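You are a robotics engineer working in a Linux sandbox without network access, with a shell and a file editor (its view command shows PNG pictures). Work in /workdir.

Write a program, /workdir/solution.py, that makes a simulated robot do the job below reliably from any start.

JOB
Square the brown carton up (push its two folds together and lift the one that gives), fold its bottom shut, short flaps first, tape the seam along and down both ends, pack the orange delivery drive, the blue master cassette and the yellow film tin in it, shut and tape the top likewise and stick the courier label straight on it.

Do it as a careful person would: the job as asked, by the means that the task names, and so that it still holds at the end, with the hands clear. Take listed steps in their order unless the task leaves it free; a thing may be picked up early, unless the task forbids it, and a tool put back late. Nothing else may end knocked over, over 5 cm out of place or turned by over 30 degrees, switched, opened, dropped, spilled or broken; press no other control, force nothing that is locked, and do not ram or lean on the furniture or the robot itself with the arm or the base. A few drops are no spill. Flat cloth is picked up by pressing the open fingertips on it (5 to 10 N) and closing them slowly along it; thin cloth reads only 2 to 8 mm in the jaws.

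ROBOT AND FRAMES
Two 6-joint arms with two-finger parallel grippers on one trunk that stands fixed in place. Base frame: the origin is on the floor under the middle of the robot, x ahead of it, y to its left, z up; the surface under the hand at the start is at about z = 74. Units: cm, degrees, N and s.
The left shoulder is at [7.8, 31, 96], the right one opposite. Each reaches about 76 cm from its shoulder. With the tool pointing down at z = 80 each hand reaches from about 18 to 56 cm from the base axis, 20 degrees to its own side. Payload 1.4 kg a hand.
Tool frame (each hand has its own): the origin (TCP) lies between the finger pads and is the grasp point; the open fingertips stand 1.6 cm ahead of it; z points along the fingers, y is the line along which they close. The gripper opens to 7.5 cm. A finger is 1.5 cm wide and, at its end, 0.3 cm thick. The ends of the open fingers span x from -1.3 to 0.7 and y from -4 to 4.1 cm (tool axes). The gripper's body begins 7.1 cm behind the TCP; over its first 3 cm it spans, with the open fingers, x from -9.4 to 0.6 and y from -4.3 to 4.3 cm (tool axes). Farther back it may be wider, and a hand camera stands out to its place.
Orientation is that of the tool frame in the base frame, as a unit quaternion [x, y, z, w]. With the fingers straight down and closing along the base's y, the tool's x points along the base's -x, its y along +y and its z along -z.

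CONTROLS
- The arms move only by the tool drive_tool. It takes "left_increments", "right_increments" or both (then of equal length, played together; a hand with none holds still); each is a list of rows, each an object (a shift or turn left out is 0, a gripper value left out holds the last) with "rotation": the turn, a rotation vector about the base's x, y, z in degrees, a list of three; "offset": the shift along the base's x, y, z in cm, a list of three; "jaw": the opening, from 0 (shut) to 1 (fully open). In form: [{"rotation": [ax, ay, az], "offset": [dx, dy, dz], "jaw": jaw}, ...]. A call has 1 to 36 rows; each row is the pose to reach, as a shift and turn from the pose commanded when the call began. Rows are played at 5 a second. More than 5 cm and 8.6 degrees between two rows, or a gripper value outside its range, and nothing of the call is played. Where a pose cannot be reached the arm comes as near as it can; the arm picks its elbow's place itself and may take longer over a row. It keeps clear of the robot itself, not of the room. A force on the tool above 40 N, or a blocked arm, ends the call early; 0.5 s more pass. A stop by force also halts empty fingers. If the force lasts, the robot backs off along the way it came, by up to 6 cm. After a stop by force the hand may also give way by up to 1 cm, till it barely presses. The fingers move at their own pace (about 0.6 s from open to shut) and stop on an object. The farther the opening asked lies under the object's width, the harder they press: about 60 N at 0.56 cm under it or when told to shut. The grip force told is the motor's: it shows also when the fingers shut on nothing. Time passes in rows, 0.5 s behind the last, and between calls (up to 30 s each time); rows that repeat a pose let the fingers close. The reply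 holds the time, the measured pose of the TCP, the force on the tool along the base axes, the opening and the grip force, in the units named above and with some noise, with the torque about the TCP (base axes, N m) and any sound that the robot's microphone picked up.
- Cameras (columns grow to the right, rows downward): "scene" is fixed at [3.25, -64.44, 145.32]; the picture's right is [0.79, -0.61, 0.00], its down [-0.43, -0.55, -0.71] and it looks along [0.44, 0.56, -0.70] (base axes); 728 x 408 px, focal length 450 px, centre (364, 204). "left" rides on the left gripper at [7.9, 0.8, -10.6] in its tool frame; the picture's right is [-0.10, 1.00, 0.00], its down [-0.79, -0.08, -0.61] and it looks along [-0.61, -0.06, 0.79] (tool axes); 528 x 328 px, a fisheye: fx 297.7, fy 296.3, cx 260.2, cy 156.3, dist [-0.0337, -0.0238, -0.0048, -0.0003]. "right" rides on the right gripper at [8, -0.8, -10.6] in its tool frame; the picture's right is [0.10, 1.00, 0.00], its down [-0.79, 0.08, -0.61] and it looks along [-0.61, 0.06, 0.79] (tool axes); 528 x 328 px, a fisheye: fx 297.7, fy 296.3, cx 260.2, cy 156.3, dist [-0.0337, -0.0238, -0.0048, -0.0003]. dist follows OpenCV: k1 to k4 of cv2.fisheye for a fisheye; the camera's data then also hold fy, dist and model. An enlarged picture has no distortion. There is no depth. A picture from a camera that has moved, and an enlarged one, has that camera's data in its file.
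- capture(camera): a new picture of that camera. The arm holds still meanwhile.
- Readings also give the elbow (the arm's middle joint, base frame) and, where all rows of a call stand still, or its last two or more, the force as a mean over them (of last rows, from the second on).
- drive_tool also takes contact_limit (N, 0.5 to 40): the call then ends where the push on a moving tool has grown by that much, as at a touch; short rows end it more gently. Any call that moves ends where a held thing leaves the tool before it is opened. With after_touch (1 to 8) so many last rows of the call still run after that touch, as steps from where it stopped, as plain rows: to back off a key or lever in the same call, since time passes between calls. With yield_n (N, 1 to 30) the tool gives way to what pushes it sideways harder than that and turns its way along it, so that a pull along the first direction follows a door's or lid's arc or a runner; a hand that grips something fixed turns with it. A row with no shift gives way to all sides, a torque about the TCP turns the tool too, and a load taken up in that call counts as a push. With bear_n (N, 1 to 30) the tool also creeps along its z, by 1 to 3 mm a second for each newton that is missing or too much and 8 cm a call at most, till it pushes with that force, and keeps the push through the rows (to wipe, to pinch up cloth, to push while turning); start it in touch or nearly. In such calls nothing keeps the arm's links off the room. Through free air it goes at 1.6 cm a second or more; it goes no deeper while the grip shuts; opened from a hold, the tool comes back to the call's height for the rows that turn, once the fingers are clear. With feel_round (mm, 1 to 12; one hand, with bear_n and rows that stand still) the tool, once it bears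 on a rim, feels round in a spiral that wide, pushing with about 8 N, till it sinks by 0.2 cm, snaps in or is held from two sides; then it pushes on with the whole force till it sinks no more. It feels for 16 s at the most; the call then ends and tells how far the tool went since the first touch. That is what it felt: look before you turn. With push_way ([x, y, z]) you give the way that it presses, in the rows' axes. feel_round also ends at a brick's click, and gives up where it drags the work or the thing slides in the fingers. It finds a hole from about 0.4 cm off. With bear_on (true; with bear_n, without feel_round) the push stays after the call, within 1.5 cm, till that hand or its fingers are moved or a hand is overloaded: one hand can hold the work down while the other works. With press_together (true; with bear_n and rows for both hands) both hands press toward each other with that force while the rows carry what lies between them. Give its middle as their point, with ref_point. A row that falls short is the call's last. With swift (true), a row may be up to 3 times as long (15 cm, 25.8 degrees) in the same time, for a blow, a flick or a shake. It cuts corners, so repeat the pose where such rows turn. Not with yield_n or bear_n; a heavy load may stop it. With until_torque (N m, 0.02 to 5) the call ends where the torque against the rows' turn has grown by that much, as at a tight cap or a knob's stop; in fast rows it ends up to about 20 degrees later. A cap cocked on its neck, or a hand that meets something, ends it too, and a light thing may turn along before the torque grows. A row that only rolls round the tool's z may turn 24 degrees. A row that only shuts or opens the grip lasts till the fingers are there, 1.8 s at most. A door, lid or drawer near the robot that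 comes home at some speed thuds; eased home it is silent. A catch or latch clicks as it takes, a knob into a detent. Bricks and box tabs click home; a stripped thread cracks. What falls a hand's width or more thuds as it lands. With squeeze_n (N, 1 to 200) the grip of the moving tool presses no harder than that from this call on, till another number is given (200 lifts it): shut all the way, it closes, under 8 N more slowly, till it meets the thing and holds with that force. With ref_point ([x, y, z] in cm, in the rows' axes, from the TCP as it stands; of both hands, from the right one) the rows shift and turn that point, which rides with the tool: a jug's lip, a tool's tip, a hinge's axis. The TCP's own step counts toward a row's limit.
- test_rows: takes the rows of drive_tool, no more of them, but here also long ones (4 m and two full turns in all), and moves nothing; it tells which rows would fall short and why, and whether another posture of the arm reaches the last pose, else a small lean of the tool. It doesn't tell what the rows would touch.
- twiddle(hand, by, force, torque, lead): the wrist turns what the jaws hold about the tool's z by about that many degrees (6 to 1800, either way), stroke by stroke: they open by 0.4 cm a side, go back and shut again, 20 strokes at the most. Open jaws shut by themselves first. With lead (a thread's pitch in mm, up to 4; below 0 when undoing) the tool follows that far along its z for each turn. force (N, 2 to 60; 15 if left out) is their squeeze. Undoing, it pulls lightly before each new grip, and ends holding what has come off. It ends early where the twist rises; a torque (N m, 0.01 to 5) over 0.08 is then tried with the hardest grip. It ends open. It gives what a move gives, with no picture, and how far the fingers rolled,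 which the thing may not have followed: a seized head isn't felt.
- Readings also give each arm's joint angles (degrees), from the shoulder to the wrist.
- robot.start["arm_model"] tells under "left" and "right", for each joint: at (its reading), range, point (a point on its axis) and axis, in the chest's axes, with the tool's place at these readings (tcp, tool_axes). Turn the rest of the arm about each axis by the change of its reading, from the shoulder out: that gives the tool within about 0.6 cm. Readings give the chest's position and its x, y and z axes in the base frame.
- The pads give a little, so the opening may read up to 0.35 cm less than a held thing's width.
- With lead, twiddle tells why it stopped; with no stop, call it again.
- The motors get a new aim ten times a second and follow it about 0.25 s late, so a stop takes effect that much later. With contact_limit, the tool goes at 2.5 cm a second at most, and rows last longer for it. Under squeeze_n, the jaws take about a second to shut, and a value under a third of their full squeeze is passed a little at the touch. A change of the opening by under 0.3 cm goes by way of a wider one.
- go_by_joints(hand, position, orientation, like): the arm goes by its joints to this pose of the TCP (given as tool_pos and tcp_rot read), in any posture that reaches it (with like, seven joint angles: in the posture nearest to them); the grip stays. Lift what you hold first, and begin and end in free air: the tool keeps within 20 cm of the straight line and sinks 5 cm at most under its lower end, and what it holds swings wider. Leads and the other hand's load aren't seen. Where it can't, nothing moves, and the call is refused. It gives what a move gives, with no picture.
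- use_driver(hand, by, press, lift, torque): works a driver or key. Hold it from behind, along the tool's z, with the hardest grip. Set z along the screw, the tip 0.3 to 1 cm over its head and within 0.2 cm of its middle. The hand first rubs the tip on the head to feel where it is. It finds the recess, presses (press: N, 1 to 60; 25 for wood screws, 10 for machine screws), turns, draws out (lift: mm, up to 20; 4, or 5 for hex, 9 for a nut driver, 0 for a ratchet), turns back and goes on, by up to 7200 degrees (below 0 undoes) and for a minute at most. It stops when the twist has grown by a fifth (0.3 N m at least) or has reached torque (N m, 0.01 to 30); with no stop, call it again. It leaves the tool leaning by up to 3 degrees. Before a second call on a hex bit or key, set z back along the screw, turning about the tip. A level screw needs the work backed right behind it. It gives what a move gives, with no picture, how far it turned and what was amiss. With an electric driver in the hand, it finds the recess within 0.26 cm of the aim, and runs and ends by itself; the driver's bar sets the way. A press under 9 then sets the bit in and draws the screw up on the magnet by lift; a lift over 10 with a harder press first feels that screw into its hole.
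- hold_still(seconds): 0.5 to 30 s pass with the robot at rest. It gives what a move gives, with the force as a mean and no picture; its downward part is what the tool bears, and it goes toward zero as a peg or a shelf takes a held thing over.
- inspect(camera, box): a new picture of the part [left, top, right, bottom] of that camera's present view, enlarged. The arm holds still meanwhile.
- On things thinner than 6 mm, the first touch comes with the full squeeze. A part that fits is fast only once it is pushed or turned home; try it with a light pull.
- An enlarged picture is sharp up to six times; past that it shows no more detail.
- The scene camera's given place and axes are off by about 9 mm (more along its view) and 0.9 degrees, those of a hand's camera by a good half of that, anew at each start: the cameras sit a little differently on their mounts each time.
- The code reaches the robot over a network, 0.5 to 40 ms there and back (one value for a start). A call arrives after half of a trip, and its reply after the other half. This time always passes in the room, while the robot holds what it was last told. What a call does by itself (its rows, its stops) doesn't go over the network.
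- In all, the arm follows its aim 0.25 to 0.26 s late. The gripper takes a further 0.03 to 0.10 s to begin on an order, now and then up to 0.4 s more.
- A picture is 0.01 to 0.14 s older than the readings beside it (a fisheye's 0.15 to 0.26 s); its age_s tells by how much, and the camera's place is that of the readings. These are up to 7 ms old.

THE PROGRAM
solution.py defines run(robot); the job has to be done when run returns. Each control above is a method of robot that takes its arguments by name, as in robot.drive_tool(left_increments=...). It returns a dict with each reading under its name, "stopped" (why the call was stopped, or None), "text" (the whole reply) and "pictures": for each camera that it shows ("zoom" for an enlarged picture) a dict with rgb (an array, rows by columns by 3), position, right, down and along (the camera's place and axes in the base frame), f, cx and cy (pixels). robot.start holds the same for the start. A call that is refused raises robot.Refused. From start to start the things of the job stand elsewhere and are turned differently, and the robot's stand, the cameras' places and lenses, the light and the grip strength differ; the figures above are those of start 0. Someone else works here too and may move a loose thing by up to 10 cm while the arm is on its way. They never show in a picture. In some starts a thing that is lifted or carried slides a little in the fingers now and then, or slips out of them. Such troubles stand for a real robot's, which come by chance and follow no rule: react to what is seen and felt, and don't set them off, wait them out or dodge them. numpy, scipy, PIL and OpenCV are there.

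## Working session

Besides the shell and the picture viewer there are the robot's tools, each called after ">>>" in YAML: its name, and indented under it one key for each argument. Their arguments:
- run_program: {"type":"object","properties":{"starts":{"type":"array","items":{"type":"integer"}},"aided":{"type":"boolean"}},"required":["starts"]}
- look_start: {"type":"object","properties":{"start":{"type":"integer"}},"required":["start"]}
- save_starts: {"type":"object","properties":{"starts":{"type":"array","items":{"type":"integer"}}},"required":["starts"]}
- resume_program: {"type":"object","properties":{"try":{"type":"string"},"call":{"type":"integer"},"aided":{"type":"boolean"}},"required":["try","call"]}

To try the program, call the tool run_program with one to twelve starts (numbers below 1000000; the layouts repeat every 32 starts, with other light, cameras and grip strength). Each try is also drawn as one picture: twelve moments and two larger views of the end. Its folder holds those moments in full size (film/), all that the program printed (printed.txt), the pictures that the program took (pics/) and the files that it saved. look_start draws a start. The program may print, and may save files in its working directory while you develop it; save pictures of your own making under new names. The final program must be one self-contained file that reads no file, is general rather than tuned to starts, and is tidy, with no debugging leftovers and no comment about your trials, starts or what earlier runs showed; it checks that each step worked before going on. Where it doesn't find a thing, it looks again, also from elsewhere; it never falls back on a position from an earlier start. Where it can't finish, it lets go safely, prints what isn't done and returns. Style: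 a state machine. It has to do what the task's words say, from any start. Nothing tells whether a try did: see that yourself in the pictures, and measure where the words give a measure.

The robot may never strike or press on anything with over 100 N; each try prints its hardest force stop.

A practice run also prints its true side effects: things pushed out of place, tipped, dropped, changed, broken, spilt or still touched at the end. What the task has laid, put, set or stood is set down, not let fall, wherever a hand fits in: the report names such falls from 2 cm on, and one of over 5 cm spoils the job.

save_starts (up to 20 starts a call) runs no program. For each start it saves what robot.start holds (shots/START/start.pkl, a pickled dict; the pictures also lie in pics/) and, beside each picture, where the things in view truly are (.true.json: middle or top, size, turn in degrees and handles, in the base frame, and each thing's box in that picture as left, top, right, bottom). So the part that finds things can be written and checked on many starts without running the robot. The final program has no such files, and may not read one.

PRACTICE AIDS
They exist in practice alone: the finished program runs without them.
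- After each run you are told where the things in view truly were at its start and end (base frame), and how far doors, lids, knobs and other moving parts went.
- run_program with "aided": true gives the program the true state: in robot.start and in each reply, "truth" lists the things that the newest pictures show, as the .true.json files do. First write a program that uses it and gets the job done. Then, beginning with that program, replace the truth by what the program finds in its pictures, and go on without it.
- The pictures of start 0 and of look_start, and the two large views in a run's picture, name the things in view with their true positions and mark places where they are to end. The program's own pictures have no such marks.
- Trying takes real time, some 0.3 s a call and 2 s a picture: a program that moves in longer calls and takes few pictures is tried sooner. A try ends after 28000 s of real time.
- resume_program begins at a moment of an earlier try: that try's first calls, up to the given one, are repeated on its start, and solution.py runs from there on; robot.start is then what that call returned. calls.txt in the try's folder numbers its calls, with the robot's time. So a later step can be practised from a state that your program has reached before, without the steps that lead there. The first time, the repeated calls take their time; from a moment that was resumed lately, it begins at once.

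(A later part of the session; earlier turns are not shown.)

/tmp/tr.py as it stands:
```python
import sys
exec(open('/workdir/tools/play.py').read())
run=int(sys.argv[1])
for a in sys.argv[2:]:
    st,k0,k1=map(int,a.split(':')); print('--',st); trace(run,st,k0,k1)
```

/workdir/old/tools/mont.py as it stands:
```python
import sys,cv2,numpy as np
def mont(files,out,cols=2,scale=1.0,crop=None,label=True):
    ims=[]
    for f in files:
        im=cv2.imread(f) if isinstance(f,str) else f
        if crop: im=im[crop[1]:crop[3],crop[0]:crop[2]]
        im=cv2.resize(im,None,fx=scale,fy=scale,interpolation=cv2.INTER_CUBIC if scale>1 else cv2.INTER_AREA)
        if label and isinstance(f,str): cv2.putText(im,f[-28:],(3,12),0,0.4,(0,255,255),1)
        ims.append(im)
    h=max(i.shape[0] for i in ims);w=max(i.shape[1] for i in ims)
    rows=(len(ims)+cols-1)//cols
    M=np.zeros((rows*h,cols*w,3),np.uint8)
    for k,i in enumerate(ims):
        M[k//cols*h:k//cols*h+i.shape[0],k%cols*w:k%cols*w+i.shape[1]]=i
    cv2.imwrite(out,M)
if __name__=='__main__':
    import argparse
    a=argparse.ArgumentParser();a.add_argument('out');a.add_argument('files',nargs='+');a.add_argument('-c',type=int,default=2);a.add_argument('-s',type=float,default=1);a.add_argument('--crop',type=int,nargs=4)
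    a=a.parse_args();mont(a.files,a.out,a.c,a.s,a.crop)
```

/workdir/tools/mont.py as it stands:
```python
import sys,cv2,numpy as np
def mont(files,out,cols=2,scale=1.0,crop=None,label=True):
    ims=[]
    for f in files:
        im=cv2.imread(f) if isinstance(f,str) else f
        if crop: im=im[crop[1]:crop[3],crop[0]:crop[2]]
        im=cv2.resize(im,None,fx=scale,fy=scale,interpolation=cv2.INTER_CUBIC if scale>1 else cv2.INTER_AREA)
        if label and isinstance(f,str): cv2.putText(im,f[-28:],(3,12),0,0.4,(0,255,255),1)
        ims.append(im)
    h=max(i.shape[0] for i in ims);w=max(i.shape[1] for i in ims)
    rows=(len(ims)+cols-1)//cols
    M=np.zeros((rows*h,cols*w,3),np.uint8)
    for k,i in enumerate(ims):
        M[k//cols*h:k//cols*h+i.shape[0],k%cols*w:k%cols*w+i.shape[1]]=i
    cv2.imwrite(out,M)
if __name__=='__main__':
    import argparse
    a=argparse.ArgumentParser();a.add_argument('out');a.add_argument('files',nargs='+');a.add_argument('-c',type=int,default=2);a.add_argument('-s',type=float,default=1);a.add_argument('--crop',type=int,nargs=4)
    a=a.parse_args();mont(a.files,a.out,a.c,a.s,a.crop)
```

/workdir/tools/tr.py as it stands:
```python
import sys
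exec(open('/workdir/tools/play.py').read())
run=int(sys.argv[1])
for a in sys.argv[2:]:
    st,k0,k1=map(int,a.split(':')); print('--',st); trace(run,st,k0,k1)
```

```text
start 60: the program ran to its end; ended at 841 s after 604 calls; force stops 0; side effects: none; picture: runs/082_start60/film.png
truly, at the start (base frame, cm): brown carton middle [46.5, -0.7, 74.2], turned -78.0 degrees; orange delivery drive middle [40.5, 17.7, 75.0], turned -87.0 degrees; brown carton inside top [42.4, -1.5, 80.8], turned -78.0 degrees; blue master cassette middle [55.4, 30.9, 74.8], turned -168.0 degrees; yellow film tin middle [55.0, 18.8, 75.0], turned 102.0 degrees; courier label middle [73.4, 18.2, 81.5], turned -84.0 degrees; brown carton left bottom flap middle [38.2, 1.2, 74.8], turned to 0.0 degrees (shut 90.0, open 0.0); brown carton front bottom flap middle [38.6, -2.3, 74.2], turned to 0.0 degrees (shut 90.0, open 0.0); brown carton back bottom flap middle [41.2, -15.0, 75.0], turned to 0.0 degrees (shut 90.0, open 0.0); brown carton left wall middle [45.8, 2.8, 74.8], turned to 2.0 degrees (shut 90.0, open 0.0); brown carton back wall middle [49.2, -13.4, 75.0], turned to 178.0 degrees (shut 90.0, open 0.0); brown carton left top flap middle [53.4, 4.3, 74.8], turned to 0.0 degrees (shut 90.0, open 0.0); brown carton front top flap middle [54.5, 1.0, 74.2], turned to 0.0 degrees (shut 90.0, open 0.0); brown carton back top flap middle [57.1, -11.7, 75.0], turned to 0.0 degrees (shut 90.0, open 0.0); red tape gun middle [54.9, -30.3, 76.9], turned -4.0 degrees; yellow t-shirt middle [57.8, 66.3, 77.2], its own corners (two of the hem, then the upper outer ends) [[55.4, 63.6, 74.1], [56.4, 69.4, 74.1], [54.9, 75.4, 74.1], [62.4, 61.6, 74.1]], the middle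 of its top edge [59.0, 68.0, 79.8], 20% lying open
truly, at the end (base frame, cm): brown carton middle [46.4, 1.4, 79.0], turned -26.0 degrees; courier label middle [44.6, -4.2, 84.0], turned -116.0 degrees; red tape gun middle [54.7, -30.5, 76.9], turned -4.0 degrees; brown carton back wall middle [41.1, -10.8, 79.0], turned to 93.0 degrees (shut 90.0, open 0.0); brown carton back top flap middle [42.6, -7.9, 83.8], turned to 90.1 degrees (shut 90.0, open 0.0); brown carton right top flap middle [49.9, -7.9, 83.4], turned to 90.0 degrees (shut 90.0, open 0.0); brown carton back bottom flap middle [42.6, -7.9, 74.2], turned to 90.0 degrees (shut 90.0, open 0.0); brown carton left top flap middle [37.7, -1.5, 83.4], turned to 90.0 degrees (shut 90.0, open 0.0); brown carton right wall middle [52.9, -9.2, 79.0], turned to 87.0 degrees (shut 90.0, open 0.0); brown carton front top flap middle [45.0, -1.5, 83.8], turned to 90.3 degrees (shut 90.0, open 0.0); brown carton left wall middle [34.6, -0.2, 79.0], turned to 87.0 degrees (shut 90.0, open 0.0); yellow t-shirt middle [57.8, 66.3, 77.2], its own corners (two of the hem, then the upper outer ends) [[55.4, 63.6, 74.1], [56.4, 69.4, 74.1], [54.9, 75.4, 74.1], [62.4, 61.6, 74.1]], the middle of its top edge [59.0, 68.0, 79.8], 20% lying open
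truly, parts that move: brown carton left bottom flap turns from 90 (shut) to 0 (open) degrees: 0 at the start, 0 to 158.6 on the way, 89.9 at the end; brown carton front bottom flap turns from 90 (shut) to 0 (open) degrees: 0 at the start, -2.3 to 90.6 on the way, 90 at the end; brown carton back bottom flap turns from 90 (shut) to 0 (open) degrees: 0 at the start, -1.8 to 90.6 on the way, 90 at the end; brown carton left wall turns from 90 (shut) to 0 (open) degrees: 2 at the start, 2 to 111 on the way, 87 at the end; brown carton back wall turns from 90 (shut) to 0 (open) degrees: 178 at the start, 69 to 178 on the way, 93 at the end; brown carton left top flap turns from 90 (shut) to 0 (open) degrees: 0 at the start, 0 to 159 on the way, 90 at the end; brown carton front top flap turns from 90 (shut) to 0 (open) degrees: 0 at the start, -1.3 to 90.4 on the way, 90.3 at the end; brown carton back top flap turns from 90 (shut) to 0 (open) degrees: 0 at the start, -1.4 to 90.4 on the way, 90.1 at the end

start 61: the program ran to its end; ended at 857 s after 609 calls; force stops 0; side effects: none; picture: runs/082_start61/film.png
truly, at the start (base frame, cm): brown carton middle [46.0, -18.8, 74.2], turned -97.0 degrees; orange delivery drive middle [39.2, 13.2, 75.0], turned -65.0 degrees; brown carton inside top [41.8, -18.3, 80.8], turned -97.0 degrees; blue master cassette middle [59.1, 8.8, 74.8], turned -100.0 degrees; yellow film tin middle [61.5, -2.7, 75.0], turned -174.0 degrees; courier label middle [69.5, 4.3, 81.5], turned -85.0 degrees; brown carton back bottom flap middle [36.4, -30.7, 75.0], turned to 0.0 degrees (shut 90.0, open 0.0); brown carton front bottom flap middle [37.9, -17.8, 74.2], turned to 0.0 degrees (shut 90.0, open 0.0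); brown carton left bottom flap middle [38.7, -14.4, 74.8], turned to 0.0 degrees (shut 90.0, open 0.0); brown carton right bottom flap middle [36.3, -34.3, 74.4], turned to -0.0 degrees (shut 90.0, open 0.0); brown carton back wall middle [44.4, -31.7, 75.0], turned to 178.0 degrees (shut 90.0, open 0.0); brown carton left wall middle [46.4, -15.3, 74.8], turned to 2.0 degrees (shut 90.0, open 0.0); brown carton right wall middle [44.0, -35.2, 74.4], turned to 2.0 degrees (shut 90.0, open 0.0); brown carton back top flap middle [52.5, -32.6, 75.0], turned to 0.0 degrees (shut 90.0, open 0.0); yellow t-shirt middle [57.8, 51.3, 77.2], its own corners (two of the hem, then the upper outer ends) [[55.4, 48.6, 74.1], [56.4, 54.4, 74.1], [54.9, 60.4, 74.1], [62.4, 46.6, 74.1]], the middle of its top edge [59.0, 53.0, 79.8], 20% lying open; brown carton front top flap middle [54.0, -19.7, 74.2], turned to 0.0 degrees (shut 90.0, open 0.0)
truly, at the end (base frame, cm): brown carton middle [41.6, -10.5, 79.0], turned 156.0 degrees; courier label middle [44.9, -4.3, 84.0], turned -114.0 degrees; brown carton front top flap middle [43.0, -7.5, 83.8], turned to 90.2 degrees (shut 90.0, open 0.0); red tape gun middle [53.4, -52.0, 76.9], turned 1.0 degrees; yellow t-shirt middle [57.8, 51.3, 77.2], its own corners (two of the hem, then the upper outer ends) [[55.4, 48.6, 74.1], [56.4, 54.4, 74.1], [54.9, 60.4, 74.1], [62.4, 46.6, 74.1]], the middle of its top edge [59.0, 52.9, 79.8], 20% lying open; brown carton right top flap middle [38.0, -1.6, 83.4], turned to 89.9 degrees (shut 90.0, open 0.0); brown carton front bottom flap middle [43.0, -7.5, 74.2], turned to 90.0 degrees (shut 90.0, open 0.0); brown carton left wall middle [53.5, -8.5, 79.0], turned to 89.1 degrees (shut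 90.0, open 0.0); brown carton back top flap middle [45.5, -1.3, 83.8], turned to 90.3 degrees (shut 90.0, open 0.0); brown carton right wall middle [34.9, -0.2, 79.0], turned to 89.1 degrees (shut 90.0, open 0.0); brown carton back wall middle [46.9, 1.8, 79.0], turned to 90.9 degrees (shut 90.0, open 0.0)
truly, parts that move: brown carton back bottom flap turns from 90 (shut) to 0 (open) degrees: 0 at the start, -2.2 to 90.6 on the way, 90 at the end; brown carton front bottom flap turns from 90 (shut) to 0 (open) degrees: 0 at the start, -2.7 to 90.6 on the way, 90 at the end; brown carton left bottom flap turns from 90 (shut) to 0 (open) degrees: 0 at the start, 0 to 158.5 on the way, 89.7 at the end; brown carton right bottom flap turns from 90 (shut) to 0 (open) degrees: -0 at the start, -0 to 158.6 on the way, 89.8 at the end; brown carton back wall turns from 90 (shut) to 0 (open) degrees: 178 at the start, 66.4 to 178 on the way, 90.9 at the end; brown carton left wall turns from 90 (shut) to 0 (open) degrees: 2 at the start, 2 to 113.6 on the way, 89.1 at the end; brown carton right wall turns from 90 (shut) to 0 (open) degrees: 2 at the start, 2 to 113.6 on the way, 89.1 at the end; brown carton back top flap turns from 90 (shut) to 0 (open) degrees: 0 at the start, -2 to 90.4 on the way, 90.3 at the end

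start 62: the program ran to its end; ended at 977 s after 690 calls; force stops 1, the hardest at 40 N; side effects: none; picture: runs/082_start62/film.png
truly, at the start (base frame, cm): brown carton middle [40.2, -17.9, 74.2], turned -81.0 degrees; orange delivery drive middle [36.1, 0.2, 75.0], turned 141.0 degrees; brown carton inside top [36.1, -18.6, 80.8], turned -81.0 degrees; blue master cassette middle [49.3, 4.0, 74.8], turned 41.0 degrees; yellow film tin middle [30.0, 14.8, 75.0], turned 71.0 degrees; courier label middle [58.7, 2.8, 81.5], turned -94.0 degrees; brown carton back bottom flap middle [34.3, -32.1, 75.0], turned to 0.0 degrees (shut 90.0, open 0.0); brown carton front bottom flap middle [32.2, -19.3, 74.2], turned to 0.0 degrees (shut 90.0, open 0.0); brown carton left bottom flap middle [32.0, -15.7, 74.8], turned to 0.0 degrees (shut 90.0, open 0.0); yellow t-shirt middle [47.8, 51.3, 77.2], its own corners (two of the hem, then the upper outer ends) [[45.4, 48.6, 74.1], [46.4, 54.4, 74.1], [44.9, 60.4, 74.1], [52.4, 46.6, 74.1]], the middle of its top edge [49.0, 53.0, 79.8], 20% lying open; brown carton right bottom flap middle [35.2, -35.5, 74.4], turned to -0.0 degrees (shut 90.0, open 0.0); brown carton back wall middle [42.3, -30.8, 75.0], turned to 178.0 degrees (shut 90.0, open 0.0); brown carton left wall middle [39.6, -14.5, 74.8], turned to 2.0 degrees (shut 90.0, open 0.0); brown carton right wall middle [42.9, -34.3, 74.4], turned to 2.0 degrees (shut 90.0, open 0.0); brown carton back top flap middle [50.3, -29.5, 75.0], turned to 0.0 degrees (shut 90.0, open 0.0); brown carton front top flap middle [48.2, -16.6, 74.2], turned to 0.0 degrees (shut 90.0, open 0.0)
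truly, at the end (base frame, cm): brown carton middle [40.6, -12.5, 79.0], turned 154.0 degrees; courier label middle [43.8, -6.2, 84.0], turned -116.0 degrees; red tape gun middle [44.1, -48.7, 76.9], turned 14.0 degrees; yellow t-shirt middle [47.8, 51.2, 77.0], its own corners (two of the hem, then the upper outer ends) [[45.4, 48.6, 74.1], [46.4, 54.4, 74.1], [45.0, 60.4, 74.1], [52.4, 46.6, 74.1]], the middle of its top edge [49.2, 52.4, 79.6], 20% lying open; brown carton front top flap middle [42.1, -9.5, 83.8], turned to 90.3 degrees (shut 90.0, open 0.0); brown carton right top flap middle [37.1, -3.2, 83.3], turned to 91.6 degrees (shut 90.0, open 0.0); brown carton front bottom flap middle [42.1, -9.5, 74.2], turned to 90.0 degrees (shut 90.0, open 0.0); brown carton left wall middle [52.4, -10.7, 79.0], turned to 87.0 degrees (shut 90.0, open 0.0); brown carton back top flap middle [44.4, -3.2, 83.8], turned to 90.3 degrees (shut 90.0, open 0.0); brown carton right wall middle [34.0, -1.9, 79.0], turned to 87.0 degrees (shut 90.0, open 0.0); carton leaflet middle [72.3, -31.3, 87.3], turned -89.0 degrees; brown carton back wall middle [45.8, -0.2, 79.0], turned to 93.0 degrees (shut 90.0, open 0.0)
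truly, parts that move: brown carton back bottom flap turns from 90 (shut) to 0 (open) degrees: 0 at the start, -1.7 to 90.8 on the way, 90.1 at the end; brown carton front bottom flap turns from 90 (shut) to 0 (open) degrees: 0 at the start, -2.1 to 90.8 on the way, 90 at the end; brown carton left bottom flap turns from 90 (shut) to 0 (open) degrees: 0 at the start, 0 to 159.4 on the way, 89.8 at the end; brown carton right bottom flap turns from 90 (shut) to 0 (open) degrees: -0 at the start, -0 to 157.7 on the way, 89.6 at the end; brown carton back wall turns from 90 (shut) to 0 (open) degrees: 178 at the start, 66.7 to 178 on the way, 93 at the end; brown carton left wall turns from 90 (shut) to 0 (open) degrees: 2 at the start, 2 to 113.3 on the way, 87 at the end; brown carton right wall turns from 90 (shut) to 0 (open) degrees: 2 at the start, 2 to 113.3 on the way, 87 at the end; brown carton back top flap turns from 90 (shut) to 0 (open) degrees: 0 at the start, -1.3 to 90.4 on the way, 90.3 at the end

start 63: the program ran to its end; ended at 811 s after 584 calls; force stops 0; side effects: none; picture: runs/082_start63/film.png
truly, at the start (base frame, cm): orange delivery drive middle [39.9, 23.5, 75.0], turned 110.0 degrees; brown carton inside top [46.9, -5.4, 80.8], turned -122.0 degrees; blue master cassette middle [36.7, 11.4, 74.8], turned -22.0 degrees; yellow film tin middle [49.3, 25.4, 75.0], turned -93.0 degrees; courier label middle [58.0, 14.4, 81.5], turned -75.0 degrees; brown carton back bottom flap middle [36.7, -14.4, 75.0], turned to 0.0 degrees (shut 90.0, open 0.0); brown carton right bottom flap middle [35.2, -17.5, 74.4], turned to -0.0 degrees (shut 90.0, open 0.0); brown carton back wall middle [43.6, -18.6, 75.0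], turned to 178.0 degrees (shut 90.0, open 0.0); brown carton right wall middle [41.7, -21.6, 74.4], turned to 2.0 degrees (shut 90.0, open 0.0); brown carton front bottom flap middle [43.5, -3.3, 74.2], turned to 0.0 degrees (shut 90.0, open 0.0); brown carton left bottom flap middle [45.7, -0.5, 74.8], turned to 0.0 degrees (shut 90.0, open 0.0); brown carton back top flap middle [50.5, -22.9, 75.0], turned to 0.0 degrees (shut 90.0, open 0.0); brown carton right top flap middle [48.3, -25.7, 74.4], turned to -0.0 degrees (shut 90.0, open 0.0); brown carton left wall middle [52.3, -4.6, 74.8], turned to 2.0 degrees (shut 90.0, open 0.0); label feeder middle [61.2, 15.2, 77.7], turned -75.0 degrees; brown carton front top flap middle [57.3, -11.9, 74.2], turned to 0.0 degrees (shut 90.0, open 0.0)
truly, at the end (base frame, cm): brown carton middle [46.6, 2.4, 79.0], turned -27.0 degrees; courier label middle [44.6, -4.2, 84.0], turned -115.0 degrees; red tape gun middle [45.4, -39.8, 76.9], turned 3.0 degrees; brown carton back wall middle [41.1, -9.8, 79.0], turned to 93.0 degrees (shut 90.0, open 0.0); brown carton back top flap middle [42.6, -6.9, 83.8], turned to 90.2 degrees (shut 90.0, open 0.0); brown carton right top flap middle [49.9, -7.0, 83.4], turned to 90.0 degrees (shut 90.0, open 0.0); yellow t-shirt middle [52.8, 61.3, 77.2], its own corners (two of the hem, then the upper outer ends) [[50.4, 58.6, 74.1], [51.4, 64.4, 74.1], [49.9, 70.4, 74.1], [57.4, 56.6, 74.1]], the middle of its top edge [54.0, 62.9, 79.8], 20% lying open; brown carton back bottom flap middle [42.6, -6.9, 74.2], turned to 90.0 degrees (shut 90.0, open 0.0); brown carton left top flap middle [37.8, -0.5, 83.4], turned to 90.0 degrees (shut 90.0, open 0.0); brown carton right wall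 middle [52.9, -8.3, 79.0], turned to 87.0 degrees (shut 90.0, open 0.0); brown carton left wall middle [34.7, 0.8, 79.0], turned to 87.0 degrees (shut 90.0, open 0.0); brown carton front top flap middle [45.1, -0.6, 83.8], turned to 90.3 degrees (shut 90.0, open 0.0); label feeder middle [61.2, 15.2, 77.7], turned -75.0 degrees
truly, parts that move: brown carton back bottom flap turns from 90 (shut) to 0 (open) degrees: 0 at the start, -1.8 to 90.5 on the way, 90 at the end; brown carton right bottom flap turns from 90 (shut) to 0 (open) degrees: -0 at the start, -0 to 157.9 on the way, 89.8 at the end; brown carton back wall turns from 90 (shut) to 0 (open) degrees: 178 at the start, 68.3 to 178 on the way, 93 at the end; brown carton right wall turns from 90 (shut) to 0 (open) degrees: 2 at the start, 2 to 111.7 on the way, 87 at the end; brown carton front bottom flap turns from 90 (shut) to 0 (open) degrees: 0 at the start, -2.5 to 90.5 on the way, 90.1 at the end; brown carton left bottom flap turns from 90 (shut) to 0 (open) degrees: 0 at the start, 0 to 159.1 on the way, 90 at the end; brown carton back top flap turns from 90 (shut) to 0 (open) degrees: 0 at the start, -1.4 to 90.4 on the way, 90.2 at the end; brown carton right top flap turns from 90 (shut) to 0 (open) degrees: -0 at the start, -0 to 157.7 on the way, 90 at the end

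start 29: the program ran to its end; ended at 827 s after 585 calls; force stops 0; side effects: none; picture: runs/082_start29/film.png
truly, at the start (base frame, cm): brown carton middle [46.0, -18.8, 74.2], turned -97.0 degrees; orange delivery drive middle [39.2, 13.2, 75.0], turned -65.0 degrees; brown carton inside top [41.8, -18.3, 80.8], turned -97.0 degrees; blue master cassette middle [59.1, 8.8, 74.8], turned -100.0 degrees; yellow film tin middle [61.5, -2.7, 75.0], turned -174.0 degrees; courier label middle [69.5, 4.3, 81.5], turned -85.0 degrees; brown carton back bottom flap middle [36.4, -30.7, 75.0], turned to 0.0 degrees (shut 90.0, open 0.0); brown carton back wall middle [44.4, -31.7, 75.0], turned to 178.0 degrees (shut 90.0, open 0.0); brown carton front bottom flap middle [37.9, -17.8, 74.2], turned to 0.0 degrees (shut 90.0, open 0.0); brown carton left bottom flap middle [38.7, -14.4, 74.8], turned to 0.0 degrees (shut 90.0, open 0.0); brown carton left wall middle [46.4, -15.3, 74.8], turned to 2.0 degrees (shut 90.0, open 0.0); brown carton back top flap middle [52.5, -32.6, 75.0], turned to 0.0 degrees (shut 90.0, open 0.0); brown carton front top flap middle [54.0, -19.7, 74.2], turned to 0.0 degrees (shut 90.0, open 0.0); yellow t-shirt middle [57.8, 51.3, 77.2], its own corners (two of the hem, then the upper outer ends) [[55.4, 48.6, 74.1], [56.4, 54.4, 74.1], [54.9, 60.4, 74.1], [62.4, 46.6, 74.1]], the middle of its top edge [59.0, 53.0, 79.8], 20% lying open; brown carton left top flap middle [54.1, -16.2, 74.8], turned to 0.0 degrees (shut 90.0, open 0.0); red tape gun middle [53.4, -51.2, 76.9], turned 1.0 degrees
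truly, at the end (base frame, cm): brown carton middle [42.1, -10.1, 79.0], turned 158.0 degrees; courier label middle [45.3, -3.8, 84.0], turned -111.0 degrees; brown carton front top flap middle [43.3, -7.0, 83.8], turned to 90.3 degrees (shut 90.0, open 0.0); red tape gun middle [53.1, -51.8, 76.9], turned 3.0 degrees; yellow t-shirt middle [57.8, 51.3, 77.2], its own corners (two of the hem, then the upper outer ends) [[55.4, 48.6, 74.1], [56.4, 54.4, 74.1], [54.9, 60.4, 74.1], [62.4, 46.6, 74.1]], the middle of its top edge [59.0, 53.0, 79.8], 20% lying open; brown carton right top flap middle [38.2, -1.2, 83.4], turned to 89.9 degrees (shut 90.0, open 0.0); brown carton left wall middle [54.0, -7.7, 79.0], turned to 89.2 degrees (shut 90.0, open 0.0); brown carton back top flap middle [45.7, -0.7, 83.8], turned to 90.3 degrees (shut 90.0, open 0.0); brown carton right wall middle [35.1, 0.0, 79.0], turned to 89.2 degrees (shut 90.0, open 0.0); brown carton back wall middle [47.0, 2.4, 79.0], turned to 90.8 degrees (shut 90.0, open 0.0)
truly, parts that move: brown carton back bottom flap turns from 90 (shut) to 0 (open) degrees: 0 at the start, -2.2 to 90.6 on the way, 90 at the end; brown carton back wall turns from 90 (shut) to 0 (open) degrees: 178 at the start, 66.3 to 178 on the way, 90.8 at the end; brown carton front bottom flap turns from 90 (shut) to 0 (open) degrees: 0 at the start, -2.1 to 90.6 on the way, 90 at the end; brown carton left bottom flap turns from 90 (shut) to 0 (open) degrees: 0 at the start, 0 to 159.5 on the way, 89.7 at the end; brown carton left wall turns from 90 (shut) to 0 (open) degrees: 2 at the start, 2 to 113.7 on the way, 89.2 at the end; brown carton back top flap turns from 90 (shut) to 0 (open) degrees: 0 at the start, -1.2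 to 90.4 on the way, 90.3 at the end; brown carton front top flap turns from 90 (shut) to 0 (open) degrees: 0 at the start, -1.5 to 90.4 on the way, 90.3 at the end; brown carton left top flap turns from 90 (shut) to 0 (open) degrees: 0 at the start, 0 to 156.8 on the way, 89.9 at the end

start 26: the program ran to its end; ended at 835 s after 605 calls; force stops 0; side effects: none; picture: runs/082_start26/film.png
truly, at the start (base frame, cm): brown carton middle [49.8, -23.1, 74.2], turned -79.0 degrees; orange delivery drive middle [36.8, 9.5, 75.0], turned -60.0 degrees; brown carton inside top [45.7, -23.9, 80.8], turned -79.0 degrees; blue master cassette middle [42.1, -2.0, 74.8], turned -179.0 degrees; yellow film tin middle [51.8, 7.8, 75.0], turned 96.0 degrees; courier label middle [63.2, 5.7, 81.5], turned -66.0 degrees; brown carton left bottom flap middle [41.5, -21.1, 74.8], turned to 0.0 degrees (shut 90.0, open 0.0); brown carton front bottom flap middle [41.8, -24.6, 74.2], turned to 0.0 degrees (shut 90.0, open 0.0); yellow t-shirt middle [52.8, 46.3, 77.2], its own corners (two of the hem, then the upper outer ends) [[50.4, 43.6, 74.1], [51.4, 49.4, 74.1], [49.9, 55.4, 74.1], [57.4, 41.6, 74.1]], the middle of its top edge [54.0, 48.0, 79.8], 20% lying open; brown carton left wall middle [49.1, -19.7, 74.8], turned to 2.0 degrees (shut 90.0, open 0.0); brown carton back bottom flap middle [44.3, -37.4, 75.0], turned to 0.0 degrees (shut 90.0, open 0.0); brown carton left top flap middle [56.7, -18.2, 74.8], turned to 0.0 degrees (shut 90.0, open 0.0); brown carton front top flap middle [57.8, -21.6, 74.2], turned to 0.0 degrees (shut 90.0, open 0.0); brown carton back wall middle [52.3, -35.9, 75.0], turned to 178.0 degrees (shut 90.0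, open 0.0); brown carton back top flap middle [60.3, -34.3, 75.0], turned to 0.0 degrees (shut 90.0, open 0.0)
truly, at the end (base frame, cm): brown carton middle [45.7, 1.7, 79.0], turned -27.0 degrees; courier label middle [44.3, -4.1, 84.0], turned -117.0 degrees; yellow t-shirt middle [52.7, 46.3, 76.8], its own corners (two of the hem, then the upper outer ends) [[50.2, 43.6, 74.2], [51.5, 49.5, 74.1], [50.3, 55.6, 74.1], [57.4, 41.6, 74.1]], the middle of its top edge [53.5, 47.8, 79.3], 20% lying open; brown carton back wall middle [40.3, -10.5, 79.0], turned to 93.0 degrees (shut 90.0, open 0.0); brown carton back top flap middle [41.8, -7.6, 83.8], turned to 90.2 degrees (shut 90.0, open 0.0); red tape gun middle [49.0, -55.3, 76.9], turned -6.0 degrees; brown carton back bottom flap middle [41.8, -7.6, 74.2], turned to 90.0 degrees (shut 90.0, open 0.0); brown carton left top flap middle [36.9, -1.2, 83.4], turned to 90.0 degrees (shut 90.0, open 0.0); brown carton right wall middle [52.1, -9.0, 79.0], turned to 87.0 degrees (shut 90.0, open 0.0); brown carton front top flap middle [44.2, -1.3, 83.8], turned to 90.3 degrees (shut 90.0, open 0.0); brown carton left wall middle [33.9, 0.2, 79.0], turned to 87.0 degrees (shut 90.0, open 0.0)
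truly, parts that move: brown carton left bottom flap turns from 90 (shut) to 0 (open) degrees: 0 at the start, 0 to 159.5 on the way, 89.8 at the end; brown carton front bottom flap turns from 90 (shut) to 0 (open) degrees: 0 at the start, -3.3 to 90.5 on the way, 90 at the end; brown carton left wall turns from 90 (shut) to 0 (open) degrees: 2 at the start, 2 to 110.9 on the way, 87 at the end; brown carton back bottom flap turns from 90 (shut) to 0 (open) degrees: 0 at the start, -1.6 to 90.5 on the way, 90 at the end; brown carton left top flap turns from 90 (shut) to 0 (open) degrees: 0 at the start, 0 to 159.1 on the way, 90 at the end; brown carton front top flap turns from 90 (shut) to 0 (open) degrees: 0 at the start, -1.3 to 90.4 on the way, 90.3 at the end; brown carton back wall turns from 90 (shut) to 0 (open) degrees: 178 at the start, 69.1 to 178 on the way, 93 at the end; brown carton back top flap turns from 90 (shut) to 0 (open) degrees: 0 at the start, -1.5 to 90.4 on the way, 90.2 at the end
```

```bash
cd /workdir; cp -r src old/src_082; grep -H '!!' runs/082_start*/log.txt | sed 's/runs.082_start//; s/.log.txt//' | cut -c1-170; cut -c1-220 runs/082_start59/log.txt; sed -n '/turn_over/,$p' runs/082_start58/log.txt | cut -c1-200 | head -30
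```

```text
56:!! #369 pack: stopped in row 8 (left hand): the held thing left the tool; the commanded pose is now the measured one
58:!! #382 pack: stopped in row 3 (left hand): the held thing left the tool; the commanded pose is now the measured one
58:!! #429 pack: stopped in row 3 (left hand): the force on the tool passed its limit at 43 N (the readings are from after the stop); the commanded pose is now the measur
58:!! #546 pack: the master cassette was not found
58:!! #606 pack: the master cassette was not found
58:!! #621 Not done: pack and the steps after it.
59:!! #120 clear: stopped in row 14 (left hand): the force on the tool passed its limit at 40 N (the readings are from after the stop); the commanded pose is now the meas
59:!! #126 recover: stopped in row 2 (left hand): the force on the tool passed its limit at 40 N (the readings are from after the stop); the commanded pose is now the mea
59:!! #131 recover: stopped in row 2 (left hand): the force on the tool passed its limit at 40 N (the readings are from after the stop); the commanded pose is now the mea
59:!! #135 recover: stopped in row 2 (left hand): the force on the tool passed its limit at 40 N (the readings are from after the stop); the commanded pose is now the mea
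59:!! #135 Not done: clear and the steps after it.
62:!! #154 square_up: the carton did not open
62:!! #194 square_up: stopped in row 3 (right hand): the force on the tool passed its limit at 40 N (the readings are from after the stop); the commanded pose is now the 
  #44 see feeder  0.46 err 0.1,-0.4,0.5
#53 t56 == survey  box 45.8,-17.5,74.6 y4 r0 p90 th2
#66 t71 == turn_gun  box 45.8,-17.5,74.6 y4 r0 p90 th2
#66 t71 == plan  box 45.8,-17.5,74.6 y4 r0 p90 th2
  front 38 flat 46,-1 tape 46,-3 -33 pack 47,12 60
  ROOM -3.2 drawing.plan {'pitch': 5, 'roll': -25, 'yaw': 0}
  ROOM -2.8 drawing.plan {'pitch': 5, 'roll': -25, 'yaw': 0}
  ROOM -5.0 drag.plan.pinching {'pitch': 53, 'share': 1.0}
  #105 see cassette  0.40 err 6.1,-0.6,-87.8
  #108 see cassette NO 0.00 err 2.9,-8.6,72.2
  ROOM -4.8 drag.plan.pinching {'pitch': 53, 'share': 1.0}
  #119 see cassette  0.44 err 2.8,-0.9,7.3
  ROOM -8.2 drag.plan.pinching {'pitch': 53, 'share': 1.0}
  #120 stopped: stopped in row 14 (left hand): the force on the tool passed its limit at 40 N (the readings are from after the stop); the commanded pose is now the measured one
!! #120 clear: stopped in row 14 (left hand): the force on the tool passed its limit at 40 N (the readings are from after the stop); the commanded pose is now the measured one
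#120 t138     box 45.8,-17.5,74.6 y4 r0 p90 th2
  #126 stopped: stopped in row 2 (left hand): the force on the tool passed its limit at 40 N (the readings are from after the stop); the commanded pose is now the measured one
!! #126 recover: stopped in row 2 (left hand): the force on the tool passed its limit at 40 N (the readings are from after the stop); the commanded pose is now the measured one
#126 t144     box 45.8,-17.5,74.6 y4 r0 p90 th2
  #131 stopped: stopped in row 2 (left hand): the force on the tool passed its limit at 40 N (the readings are from after the stop); the commanded pose is now the measured one
!! #131 recover: stopped in row 2 (left hand): the force on the tool passed its limit at 40 N (the readings are from after the stop); the commanded pose is now the measured one
#131 t150     box 45.8,-17.5,74.6 y4 r0 p90 th2
  #135 stopped: stopped in row 2 (left hand): the force on the tool passed its limit at 40 N (the readings are from after the stop); the commanded pose is now the measured one
!! #135 recover: stopped in row 2 (left hand): the force on the tool passed its limit at 40 N (the readings are from after the stop); the commanded pose is now the measured one
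#135 t153     box 45.8,-17.5,74.6 y4 r0 p90 th2
!! #135 Not done: clear and the steps after it.
cpu 20
#357 t484 == turn_over L[0.4,3.6,10.7] F0,0,-1 w0.0| R[-12.2,-10.6,10.6] F0,-0,0 w7.5|  box 43.9,-4.9,79.0 y81 r0 p0 th87 bot 95/95/90/90 top 0/0/4/1
  #382 stopped: stopped in row 3 (left hand): the held thing left the tool; the commanded pose is now the measured one
!! #382 pack: stopped in row 3 (left hand): the held thing left the tool; the commanded pose is now the measured one
#382 t520     box 37.9,2.4,79.0 y-210 r-0 p-0 th87 bot 95?/95/90/90? top 0/0/1/1
#415 t561 == look_inside L[2.8,14.1,13.8] F0,-0,-2 w7.5| R[-15.9,4.2,10.9] F0,-0,-1 w7.5|  box 38.0,2.4,79.0 y-210 r-0 p-0 th87 bot 95?/95/90/90 top 0/0/1/1
  #429 stopped: stopped in row 3 (left hand): the force on the tool passed its limit at 43 N (the readings are from after the stop); the commanded pose is now the measured one
!! #429 pack: stopped in row 3 (left hand): the force on the tool passed its limit at 43 N (the readings are from after the stop); the commanded pose is now the measured one
#429 t584    L[3.3,-2.6,3.6] F0,0,0 w5.4|  box 33.1,-3.6,79.0 y-224 r-0 p-0 th87 bot 95?/95/90/90 top 0/0/1/0
#470 t634 == look_inside L[2.3,14.2,13.2] F0,0,1 w7.5| R[-13.5,-3.1,13.3] F-0,0,1 w7.5|  box 32.8,-3.6,79.0 y-223 r-0 p-0 th87 bot 94?/95/90/90 top 0/0/1/0
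#501 t679 == pack L[-3.0,-2.0,9.5] F1,1,2 w6.6|  box 36.1,1.1,79.0 y-214 r-0 p-0 th87 bot 94?/95/90/90 top 0/0/1/0
#511 t689 == look_inside L[4.0,13.7,13.6] F0,-0,-1 w7.5| R[-13.9,2.5,10.7] F-0,-0,0 w7.5|  box 36.1,1.1,79.0 y-214 r-0 p0 th87 bot 91?/95/90/90? top 0/0/1/0
  #515 see cassette NO 0.00 err 1.1,26.3,27.8
  #520 see cassette NO 0.00 err -11.0,21.9,2.0
  #525 see cassette NO 0.00 err -0.5,26.7,35.3
  #543 see cassette NO 0.00 err -15.4,-41.6,-83.5
  #546 see cassette NO 0.00 err -15.8,-43.2,84.0
!! #546 pack: the master cassette was not found
#546 t726    L[-14.4,-5.0,6.6] F-0,0,-1 w7.5|  box 36.1,1.0,79.0 y-214 r0 p0 th87 bot 91/95/90/90 top 0/0/1/0
#571 t756 == look_inside L[2.9,14.0,13.4] F-0,0,1 w7.5| R[-14.0,-1.3,13.5] F-0,-0,0 w7.5|  box 36.1,1.1,79.0 y-214 r-0 p-0 th87 bot 91?/95/90/90 top 0/0/1/0
  #575 see cassette NO 0.00 err -13.8,-43.2,84.0
  #580 see cassette NO 0.00 err -15.4,-41.2,-83.5
  #585 see cassette NO 0.00 err -15.4,-41.6,-81.0
  #603 see cassette NO 0.00 err -16.2,-40.0,-82.5
  #606 see cassette NO 0.00 err -13.0,-43.2,-72.5
!! #606 pack: the master cassette was not found
#606 t796    L[-21.5,-9.6,0.1] F-0,-0,-2 w7.5|  box 36.1,1.1,79.0 y-214 r-0 p-0 th87 bot 91?/95/90/90 top 0/0/1/0
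!! #621 Not done: pack and the steps after it.
cpu 82
```

```bash
cd /workdir && ls runs/082_start58/pics/*.png | sed 's/.*\///' | awk -F_ '$1>60 && $1<150 || $1>365 && $1<430' | tr '\n' ' '; echo;  ls runs/082_start59/pics/*.png | sed 's/.*\///' | awk -F_ '$1>40' | tr '\n' ' '; echo; python3 tools/tr.py 082 59:98:135 | cut -c1-210; cat runs/082_start59/shares.txt
```

```text
063_right.png 076_right.png 080_left.png 091_left.png 095_left.png 098_left.png 103_left.png 107_left.png 117_left.png 121_left.png 124_left.png 128_left.png 130_scene.png 133_left.png 135_scene.png 139_left.png 140_right.png 142_scene.png 146_left.png 147_right.png 366_right.png 368_scene.png 372_right.png 375_left.png 388_left.png 389_right.png 391_scene.png 405_left.png 406_right.png 408_scene.png 412_left.png 415_left.png 
042_left.png 043_right.png 047_right.png 051_left.png 054_left.png 058_left.png 061_left.png 065_right.png 077_right.png 082_left.png 094_left.png 098_left.png 108_left.png 112_left.png 115_left.png 120_left.png 123_left.png 127_left.png 130_left.png 134_left.png 136_scene.png 139_left.png 
-- 59
#99 n4 l 63.6,5.8,3.7 F-6,2,-0 r 35.5,-35.6,21.0 F0,-0,0 box 45.8,-17.5,74.6 y4 r0 p90 th2 
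#100 n3 l 56.3,9.0,8.5 F5,-2,-1 r 35.5,-35.6,21.0 F1,-1,0 box 45.8,-17.5,74.6 y4 r0 p90 th2 
#103 n8 l 64.0,5.2,5.5 F-5,4,0 r 35.5,-35.6,21.0 F1,0,0 box 45.8,-17.5,74.6 y4 r0 p90 th2 
#106 n8 l 69.1,5.0,5.0 F8,-4,1 r 35.5,-35.6,21.0 F1,0,0 box 45.8,-17.5,74.6 y4 r0 p90 th2 
#109 n3 l 60.5,9.0,7.1 F7,-2,-1 r 35.5,-35.5,21.0 F1,-0,1 box 45.8,-17.5,74.6 y4 r0 p90 th2 
#112 n5 l 54.9,16.9,11.9 F-2,0,-2 r 35.5,-35.5,21.0 F0,-1,-0 box 45.8,-17.5,74.6 y4 r0 p90 th2 
#117 n12 l 62.5,6.1,3.0 F-8,5,2 r 35.5,-35.5,21.0 F0,-0,0 box 45.8,-17.5,74.6 y4 r0 p90 th2 
#120 n17 l 63.6,4.7,0.3 F5,-2,-2 r 35.5,-35.6,21.0 F0,0,-0 box 45.8,-17.5,74.6 y4 r0 p90 th2 
#121 n1 l 63.9,4.6,0.4 F1,-0,-1 r 35.5,-35.6,21.0 F0,0,-1 box 45.8,-17.5,74.6 y4 r0 p90 th2 
#122 n3 l 64.4,4.5,1.2 F6,-2,2 r 35.2,-35.5,24.7 F1,-0,-0 box 45.8,-17.5,74.6 y4 r0 p90 th2 
#123 n1 l 64.9,4.4,2.2 F5,-1,-2 r 35.2,-35.5,24.7 F-1,0,-1 box 45.8,-17.5,74.6 y4 r0 p90 th2 
#124 n3 l 65.1,4.8,6.9 F-6,1,-0 r 35.1,-35.5,24.7 F1,-0,-1 box 45.8,-17.5,74.6 y4 r0 p90 th2 
#125 n3 l 63.2,5.6,7.6 F-34,9,-7 r 35.1,-35.5,24.7 F-1,-1,-1 box 45.8,-17.5,74.6 y4 r0 p90 th2 
#126 n2 l 60.5,6.5,3.9 F6,-1,-1 r 35.1,-35.5,24.7 F-1,1,-0 box 45.8,-17.5,74.6 y4 r0 p90 th2 
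#127 n1 l 60.4,6.6,3.7 F8,-3,-1 r 35.1,-35.5,24.7 F1,1,-0 box 45.8,-17.5,74.6 y4 r0 p90 th2 
#128 n1 l 61.2,6.3,5.9 F5,-2,-0 r 35.1,-35.5,24.7 F0,0,0 box 45.8,-17.5,74.6 y4 r0 p90 th2 
#129 n4 l 57.5,8.0,4.8 F-33,8,-6 r 35.1,-35.5,24.7 F-1,1,-1 box 45.8,-17.5,74.6 y4 r0 p90 th2 
#130 n3 l 54.7,9.2,6.0 F-23,5,-4 r 35.1,-35.5,24.7 F0,-0,0 box 45.8,-17.5,74.6 y4 r0 p90 th2 
#131 n2 l 52.7,10.2,5.8 F5,-3,-1 r 35.1,-35.5,24.7 F0,0,-1 box 45.8,-17.5,74.6 y4 r0 p90 th2 
#132 n1 l 52.6,10.2,5.6 F6,-1,-1 r 35.1,-35.5,24.7 F0,-0,1 box 45.8,-17.5,74.6 y4 r0 p90 th2 
#133 n1 l 52.7,10.1,6.4 F8,-2,-0 r 35.1,-35.5,24.7 F0,0,-0 box 45.8,-17.5,74.6 y4 r0 p90 th2 
#134 n3 l 53.5,10.3,8.1 F-22,4,-7 r 35.1,-35.5,24.7 F1,0,-1 box 45.8,-17.5,74.6 y4 r0 p90 th2 
#135 n2 l 53.3,10.7,6.4 F6,-0,-1 r 35.1,-35.5,24.7 F0,0,0 box 45.8,-17.5,74.6 y4 r0 p90 th2 
41 tape gun 0.71 0.2,-0.9,-0.6
44 label feeder 0.46 0.1,-0.4,0.5
47 delivery drive 0.95 0.1,-0.5,0.6
50 film tin 0.95 0.4,-0.3,-0.0
53 master cassette 0.94 0.3,-0.6,-0.4
56 tape gun 0.64 -0.2,-0.9,-0.8
66 tape gun 0.65 -0.1,-0.7,1.2
70 delivery drive 0.94 0.0,-0.4,0.8
80 delivery drive 0.80 0.6,0.2,-0.7
83 film tin 0.97 0.4,-0.3,0.0
92 film tin 0.89 0.4,0.0,-0.0
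95 master cassette 0.82 0.3,-0.6,0.4
98 master cassette 0.89 0.6,-0.3,0.3
102 master cassette 0.85 0.5,-0.7,0.3
105 master cassette 0.40 6.1,-0.6,-87.8
108 master cassette 0.00 2.9,-8.6,72.2
111 master cassette 0.78 0.4,-0.7,0.1
116 master cassette 0.79 0.4,-0.7,0.1
119 master cassette 0.44 2.8,-0.9,7.3
```

```bash
cd /workdir && cat tools/tr.py | head -30; python3 - <<'E'
import pickle,numpy as np
R=pickle.load(open('runs/082_start59/rec.pkl','rb'))
print(type(R),len(R)); r=R[120] if isinstance(R,list) else None; print([type(x) for x in r] if isinstance(r,(list,tuple)) else r.keys())
E
P=runs/082_start59/pics; Q=runs/082_start58/pics; python3 tools/mont.py tmp/m.png $P/115_left.png $P/120_left.png $P/123_left.png $P/139_left.png $Q/117_left.png $Q/121_left.png $Q/124_left.png $Q/128_left.png $Q/375_left.png -c 3 -s .8; head -32 runs/082_start58/log.txt | cut -c1-140; head -20 runs/082_start58/shares.txt
```

```text
import sys
exec(open('/workdir/tools/play.py').read())
run=int(sys.argv[1])
for a in sys.argv[2:]:
    st,k0,k1=map(int,a.split(':')); print('--',st); trace(run,st,k0,k1)
<class 'list'> 136
dict_keys(['n', 'name', 'args', 'reply'])
#52 t55 == survey  box 51.0,-29.5,74.6 y11 r0 p90 th2
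  ROOM -5.7 turn_gun.plan {'yaw': -6.0, 'nearer': 0, 'aside': -54.0}
#65 t70 == turn_gun  box 51.0,-29.5,74.6 y11 r0 p90 th2
#65 t70 == plan  box 51.0,-29.5,74.6 y11 r0 p90 th2
  front 28 flat 44,-3 tape 44,-5 -28 pack 38,3 60
  ROOM -0.7 drawing.plan {'pitch': 0, 'roll': 0, 'yaw': 0}
  ROOM -0.7 drawing.plan {'pitch': 0, 'roll': 0, 'yaw': 0}
  #103 see tin NO 0.01 err 4.9,-21.4,-0.0
  #106 see tin NO 0.00 err 9.3,-25.1,-0.0
  #111 see tin NO 0.13 err 20.3,-20.5,0.0
  #116 see tin NO 0.14 err 10.2,-24.9,-0.0
#153 t162 == clear  box 51.0,-29.5,74.6 y11 r0 p90 th2
#180 t196 == lay_out  box 45.1,-10.4,74.6 y1 r0 p90 th2
#198 t229 == square_up L[9.4,13.1,-8.3] F0,-1,-0 w7.5| R[-11.1,17.1,-10.3] F-0,0,0 w7.5|  box 44.2,-8.8,79.5 y-2 r-0 p90 th52
#212 t258 == stand_up L[11.9,11.0,8.3] F0,-0,0 w7.5| R[-9.8,13.2,8.4] F0,-0,-1 w7.5|  box 42.0,-3.0,85.4 y2 r-0 p-180 th84 bot 44/35/-1/-1 t
#212 t258 == true_up L[11.9,11.0,8.3] F0,-0,0 w7.5| R[-9.8,13.2,8.4] F0,-0,-1 w7.5|  box 42.0,-3.0,85.4 y2 r-0 p-180 th84 bot 44/35/-1/-1 to
#226 t283 == short_flaps L[12.7,12.5,8.3] F0,-0,-0 w7.5| R[-10.0,14.2,8.3] F-0,-0,0 w7.4|  box 42.0,-2.9,85.4 y1 r-0 p-180 th87 bot 105/106/
#249 t325 == long_flaps L[-5.4,0.7,-0.5] F0,-0,-21 w3.6| R[-0.5,-9.7,5.7] F-0,-1,1 w0.0|  box 43.5,-4.8,85.4 y-116 r-0 p180 th87 bot 98/99/9
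#252 t328 == turn_gun L[-5.4,0.7,-0.5] F0,-0,-21 w3.6|  box 43.5,-4.8,85.4 y-116 r-0 p180 th87 bot 98/99/90/90 top 0/0/3/0
#259 t340 == take_gun L[-5.4,0.7,-0.5] F0,-0,-21 w3.6|  true 40.6,-35.1,-5.0 a90|  box 43.5,-4.8,85.4 y-116 r-0 p180 th87 bot 98/99/90/90 to
  #265 sight shift 0.6 roller 8.6,-0.1,3.3
#265 t350    L[-5.3,0.7,-0.4] F0,-0,-21 w3.6| R[8.7,0.5,3.3] F-0.0,0.4,-0.9 w2.2|  true 8.2,0.1,3.0 a8|  box 43.5,-4.8,85.4 y-115 r-0 p180 t
  #280 on the far end ...x..x.....
  #287 on the flaps x.x...
  #297 along the seam xxxxxxxx
  #316 heard: snap
  #317 on the near end ....x...x..x.....
#318 t411 == tape L[1.3,5.9,4.3] F0,-1,-0 w0.0| R[-16.0,1.3,-3.6] F0.2,-0.0,-0.5 w2.2|  true -16.2,0.7,-4.1 a33|  box 43.5,-4.9,85.4 y-115 r
  #319 LACK 15 put_back right
#325 t428 == lay_gun_down  box 43.5,-4.9,85.4 y-115 r-0 p-180 th87 bot 96?/95/90/90 top 0/0/3?/0
  #339 contrast 43 53 55 57 56 55 54 53 60 59 58 55 51 47 46 43 44 46 34
  #339 contrast 120 113 109
40 tape gun 0.66 0.7,0.3,1.3
43 label feeder 0.62 0.2,0.3,1.4
46 delivery drive 0.69 0.1,0.3,0.3
49 film tin 0.78 0.4,0.4,0.0
52 master cassette 0.66 0.1,0.3,1.2
55 tape gun 0.71 0.4,-0.1,0.6
65 tape gun 0.62 0.2,0.5,1.6
69 delivery drive 0.80 0.4,0.4,1.0
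78 delivery drive 0.87 -0.1,0.5,0.5
81 master cassette 0.82 0.3,0.2,0.3
84 master cassette 0.92 0.6,0.6,0.6
88 master cassette 0.84 0.5,0.2,0.2
91 master cassette 0.82 0.4,0.2,-0.1
100 master cassette 0.89 0.2,0.6,0.8
103 film tin 0.01 4.9,-21.4,-0.0
106 film tin 0.00 9.3,-25.1,-0.0
111 film tin 0.13 20.3,-20.5,0.0
116 film tin 0.14 10.2,-24.9,-0.0
133 film tin 0.84 0.0,0.5,0.0
136 film tin 0.91 0.2,0.6,-0.0
```

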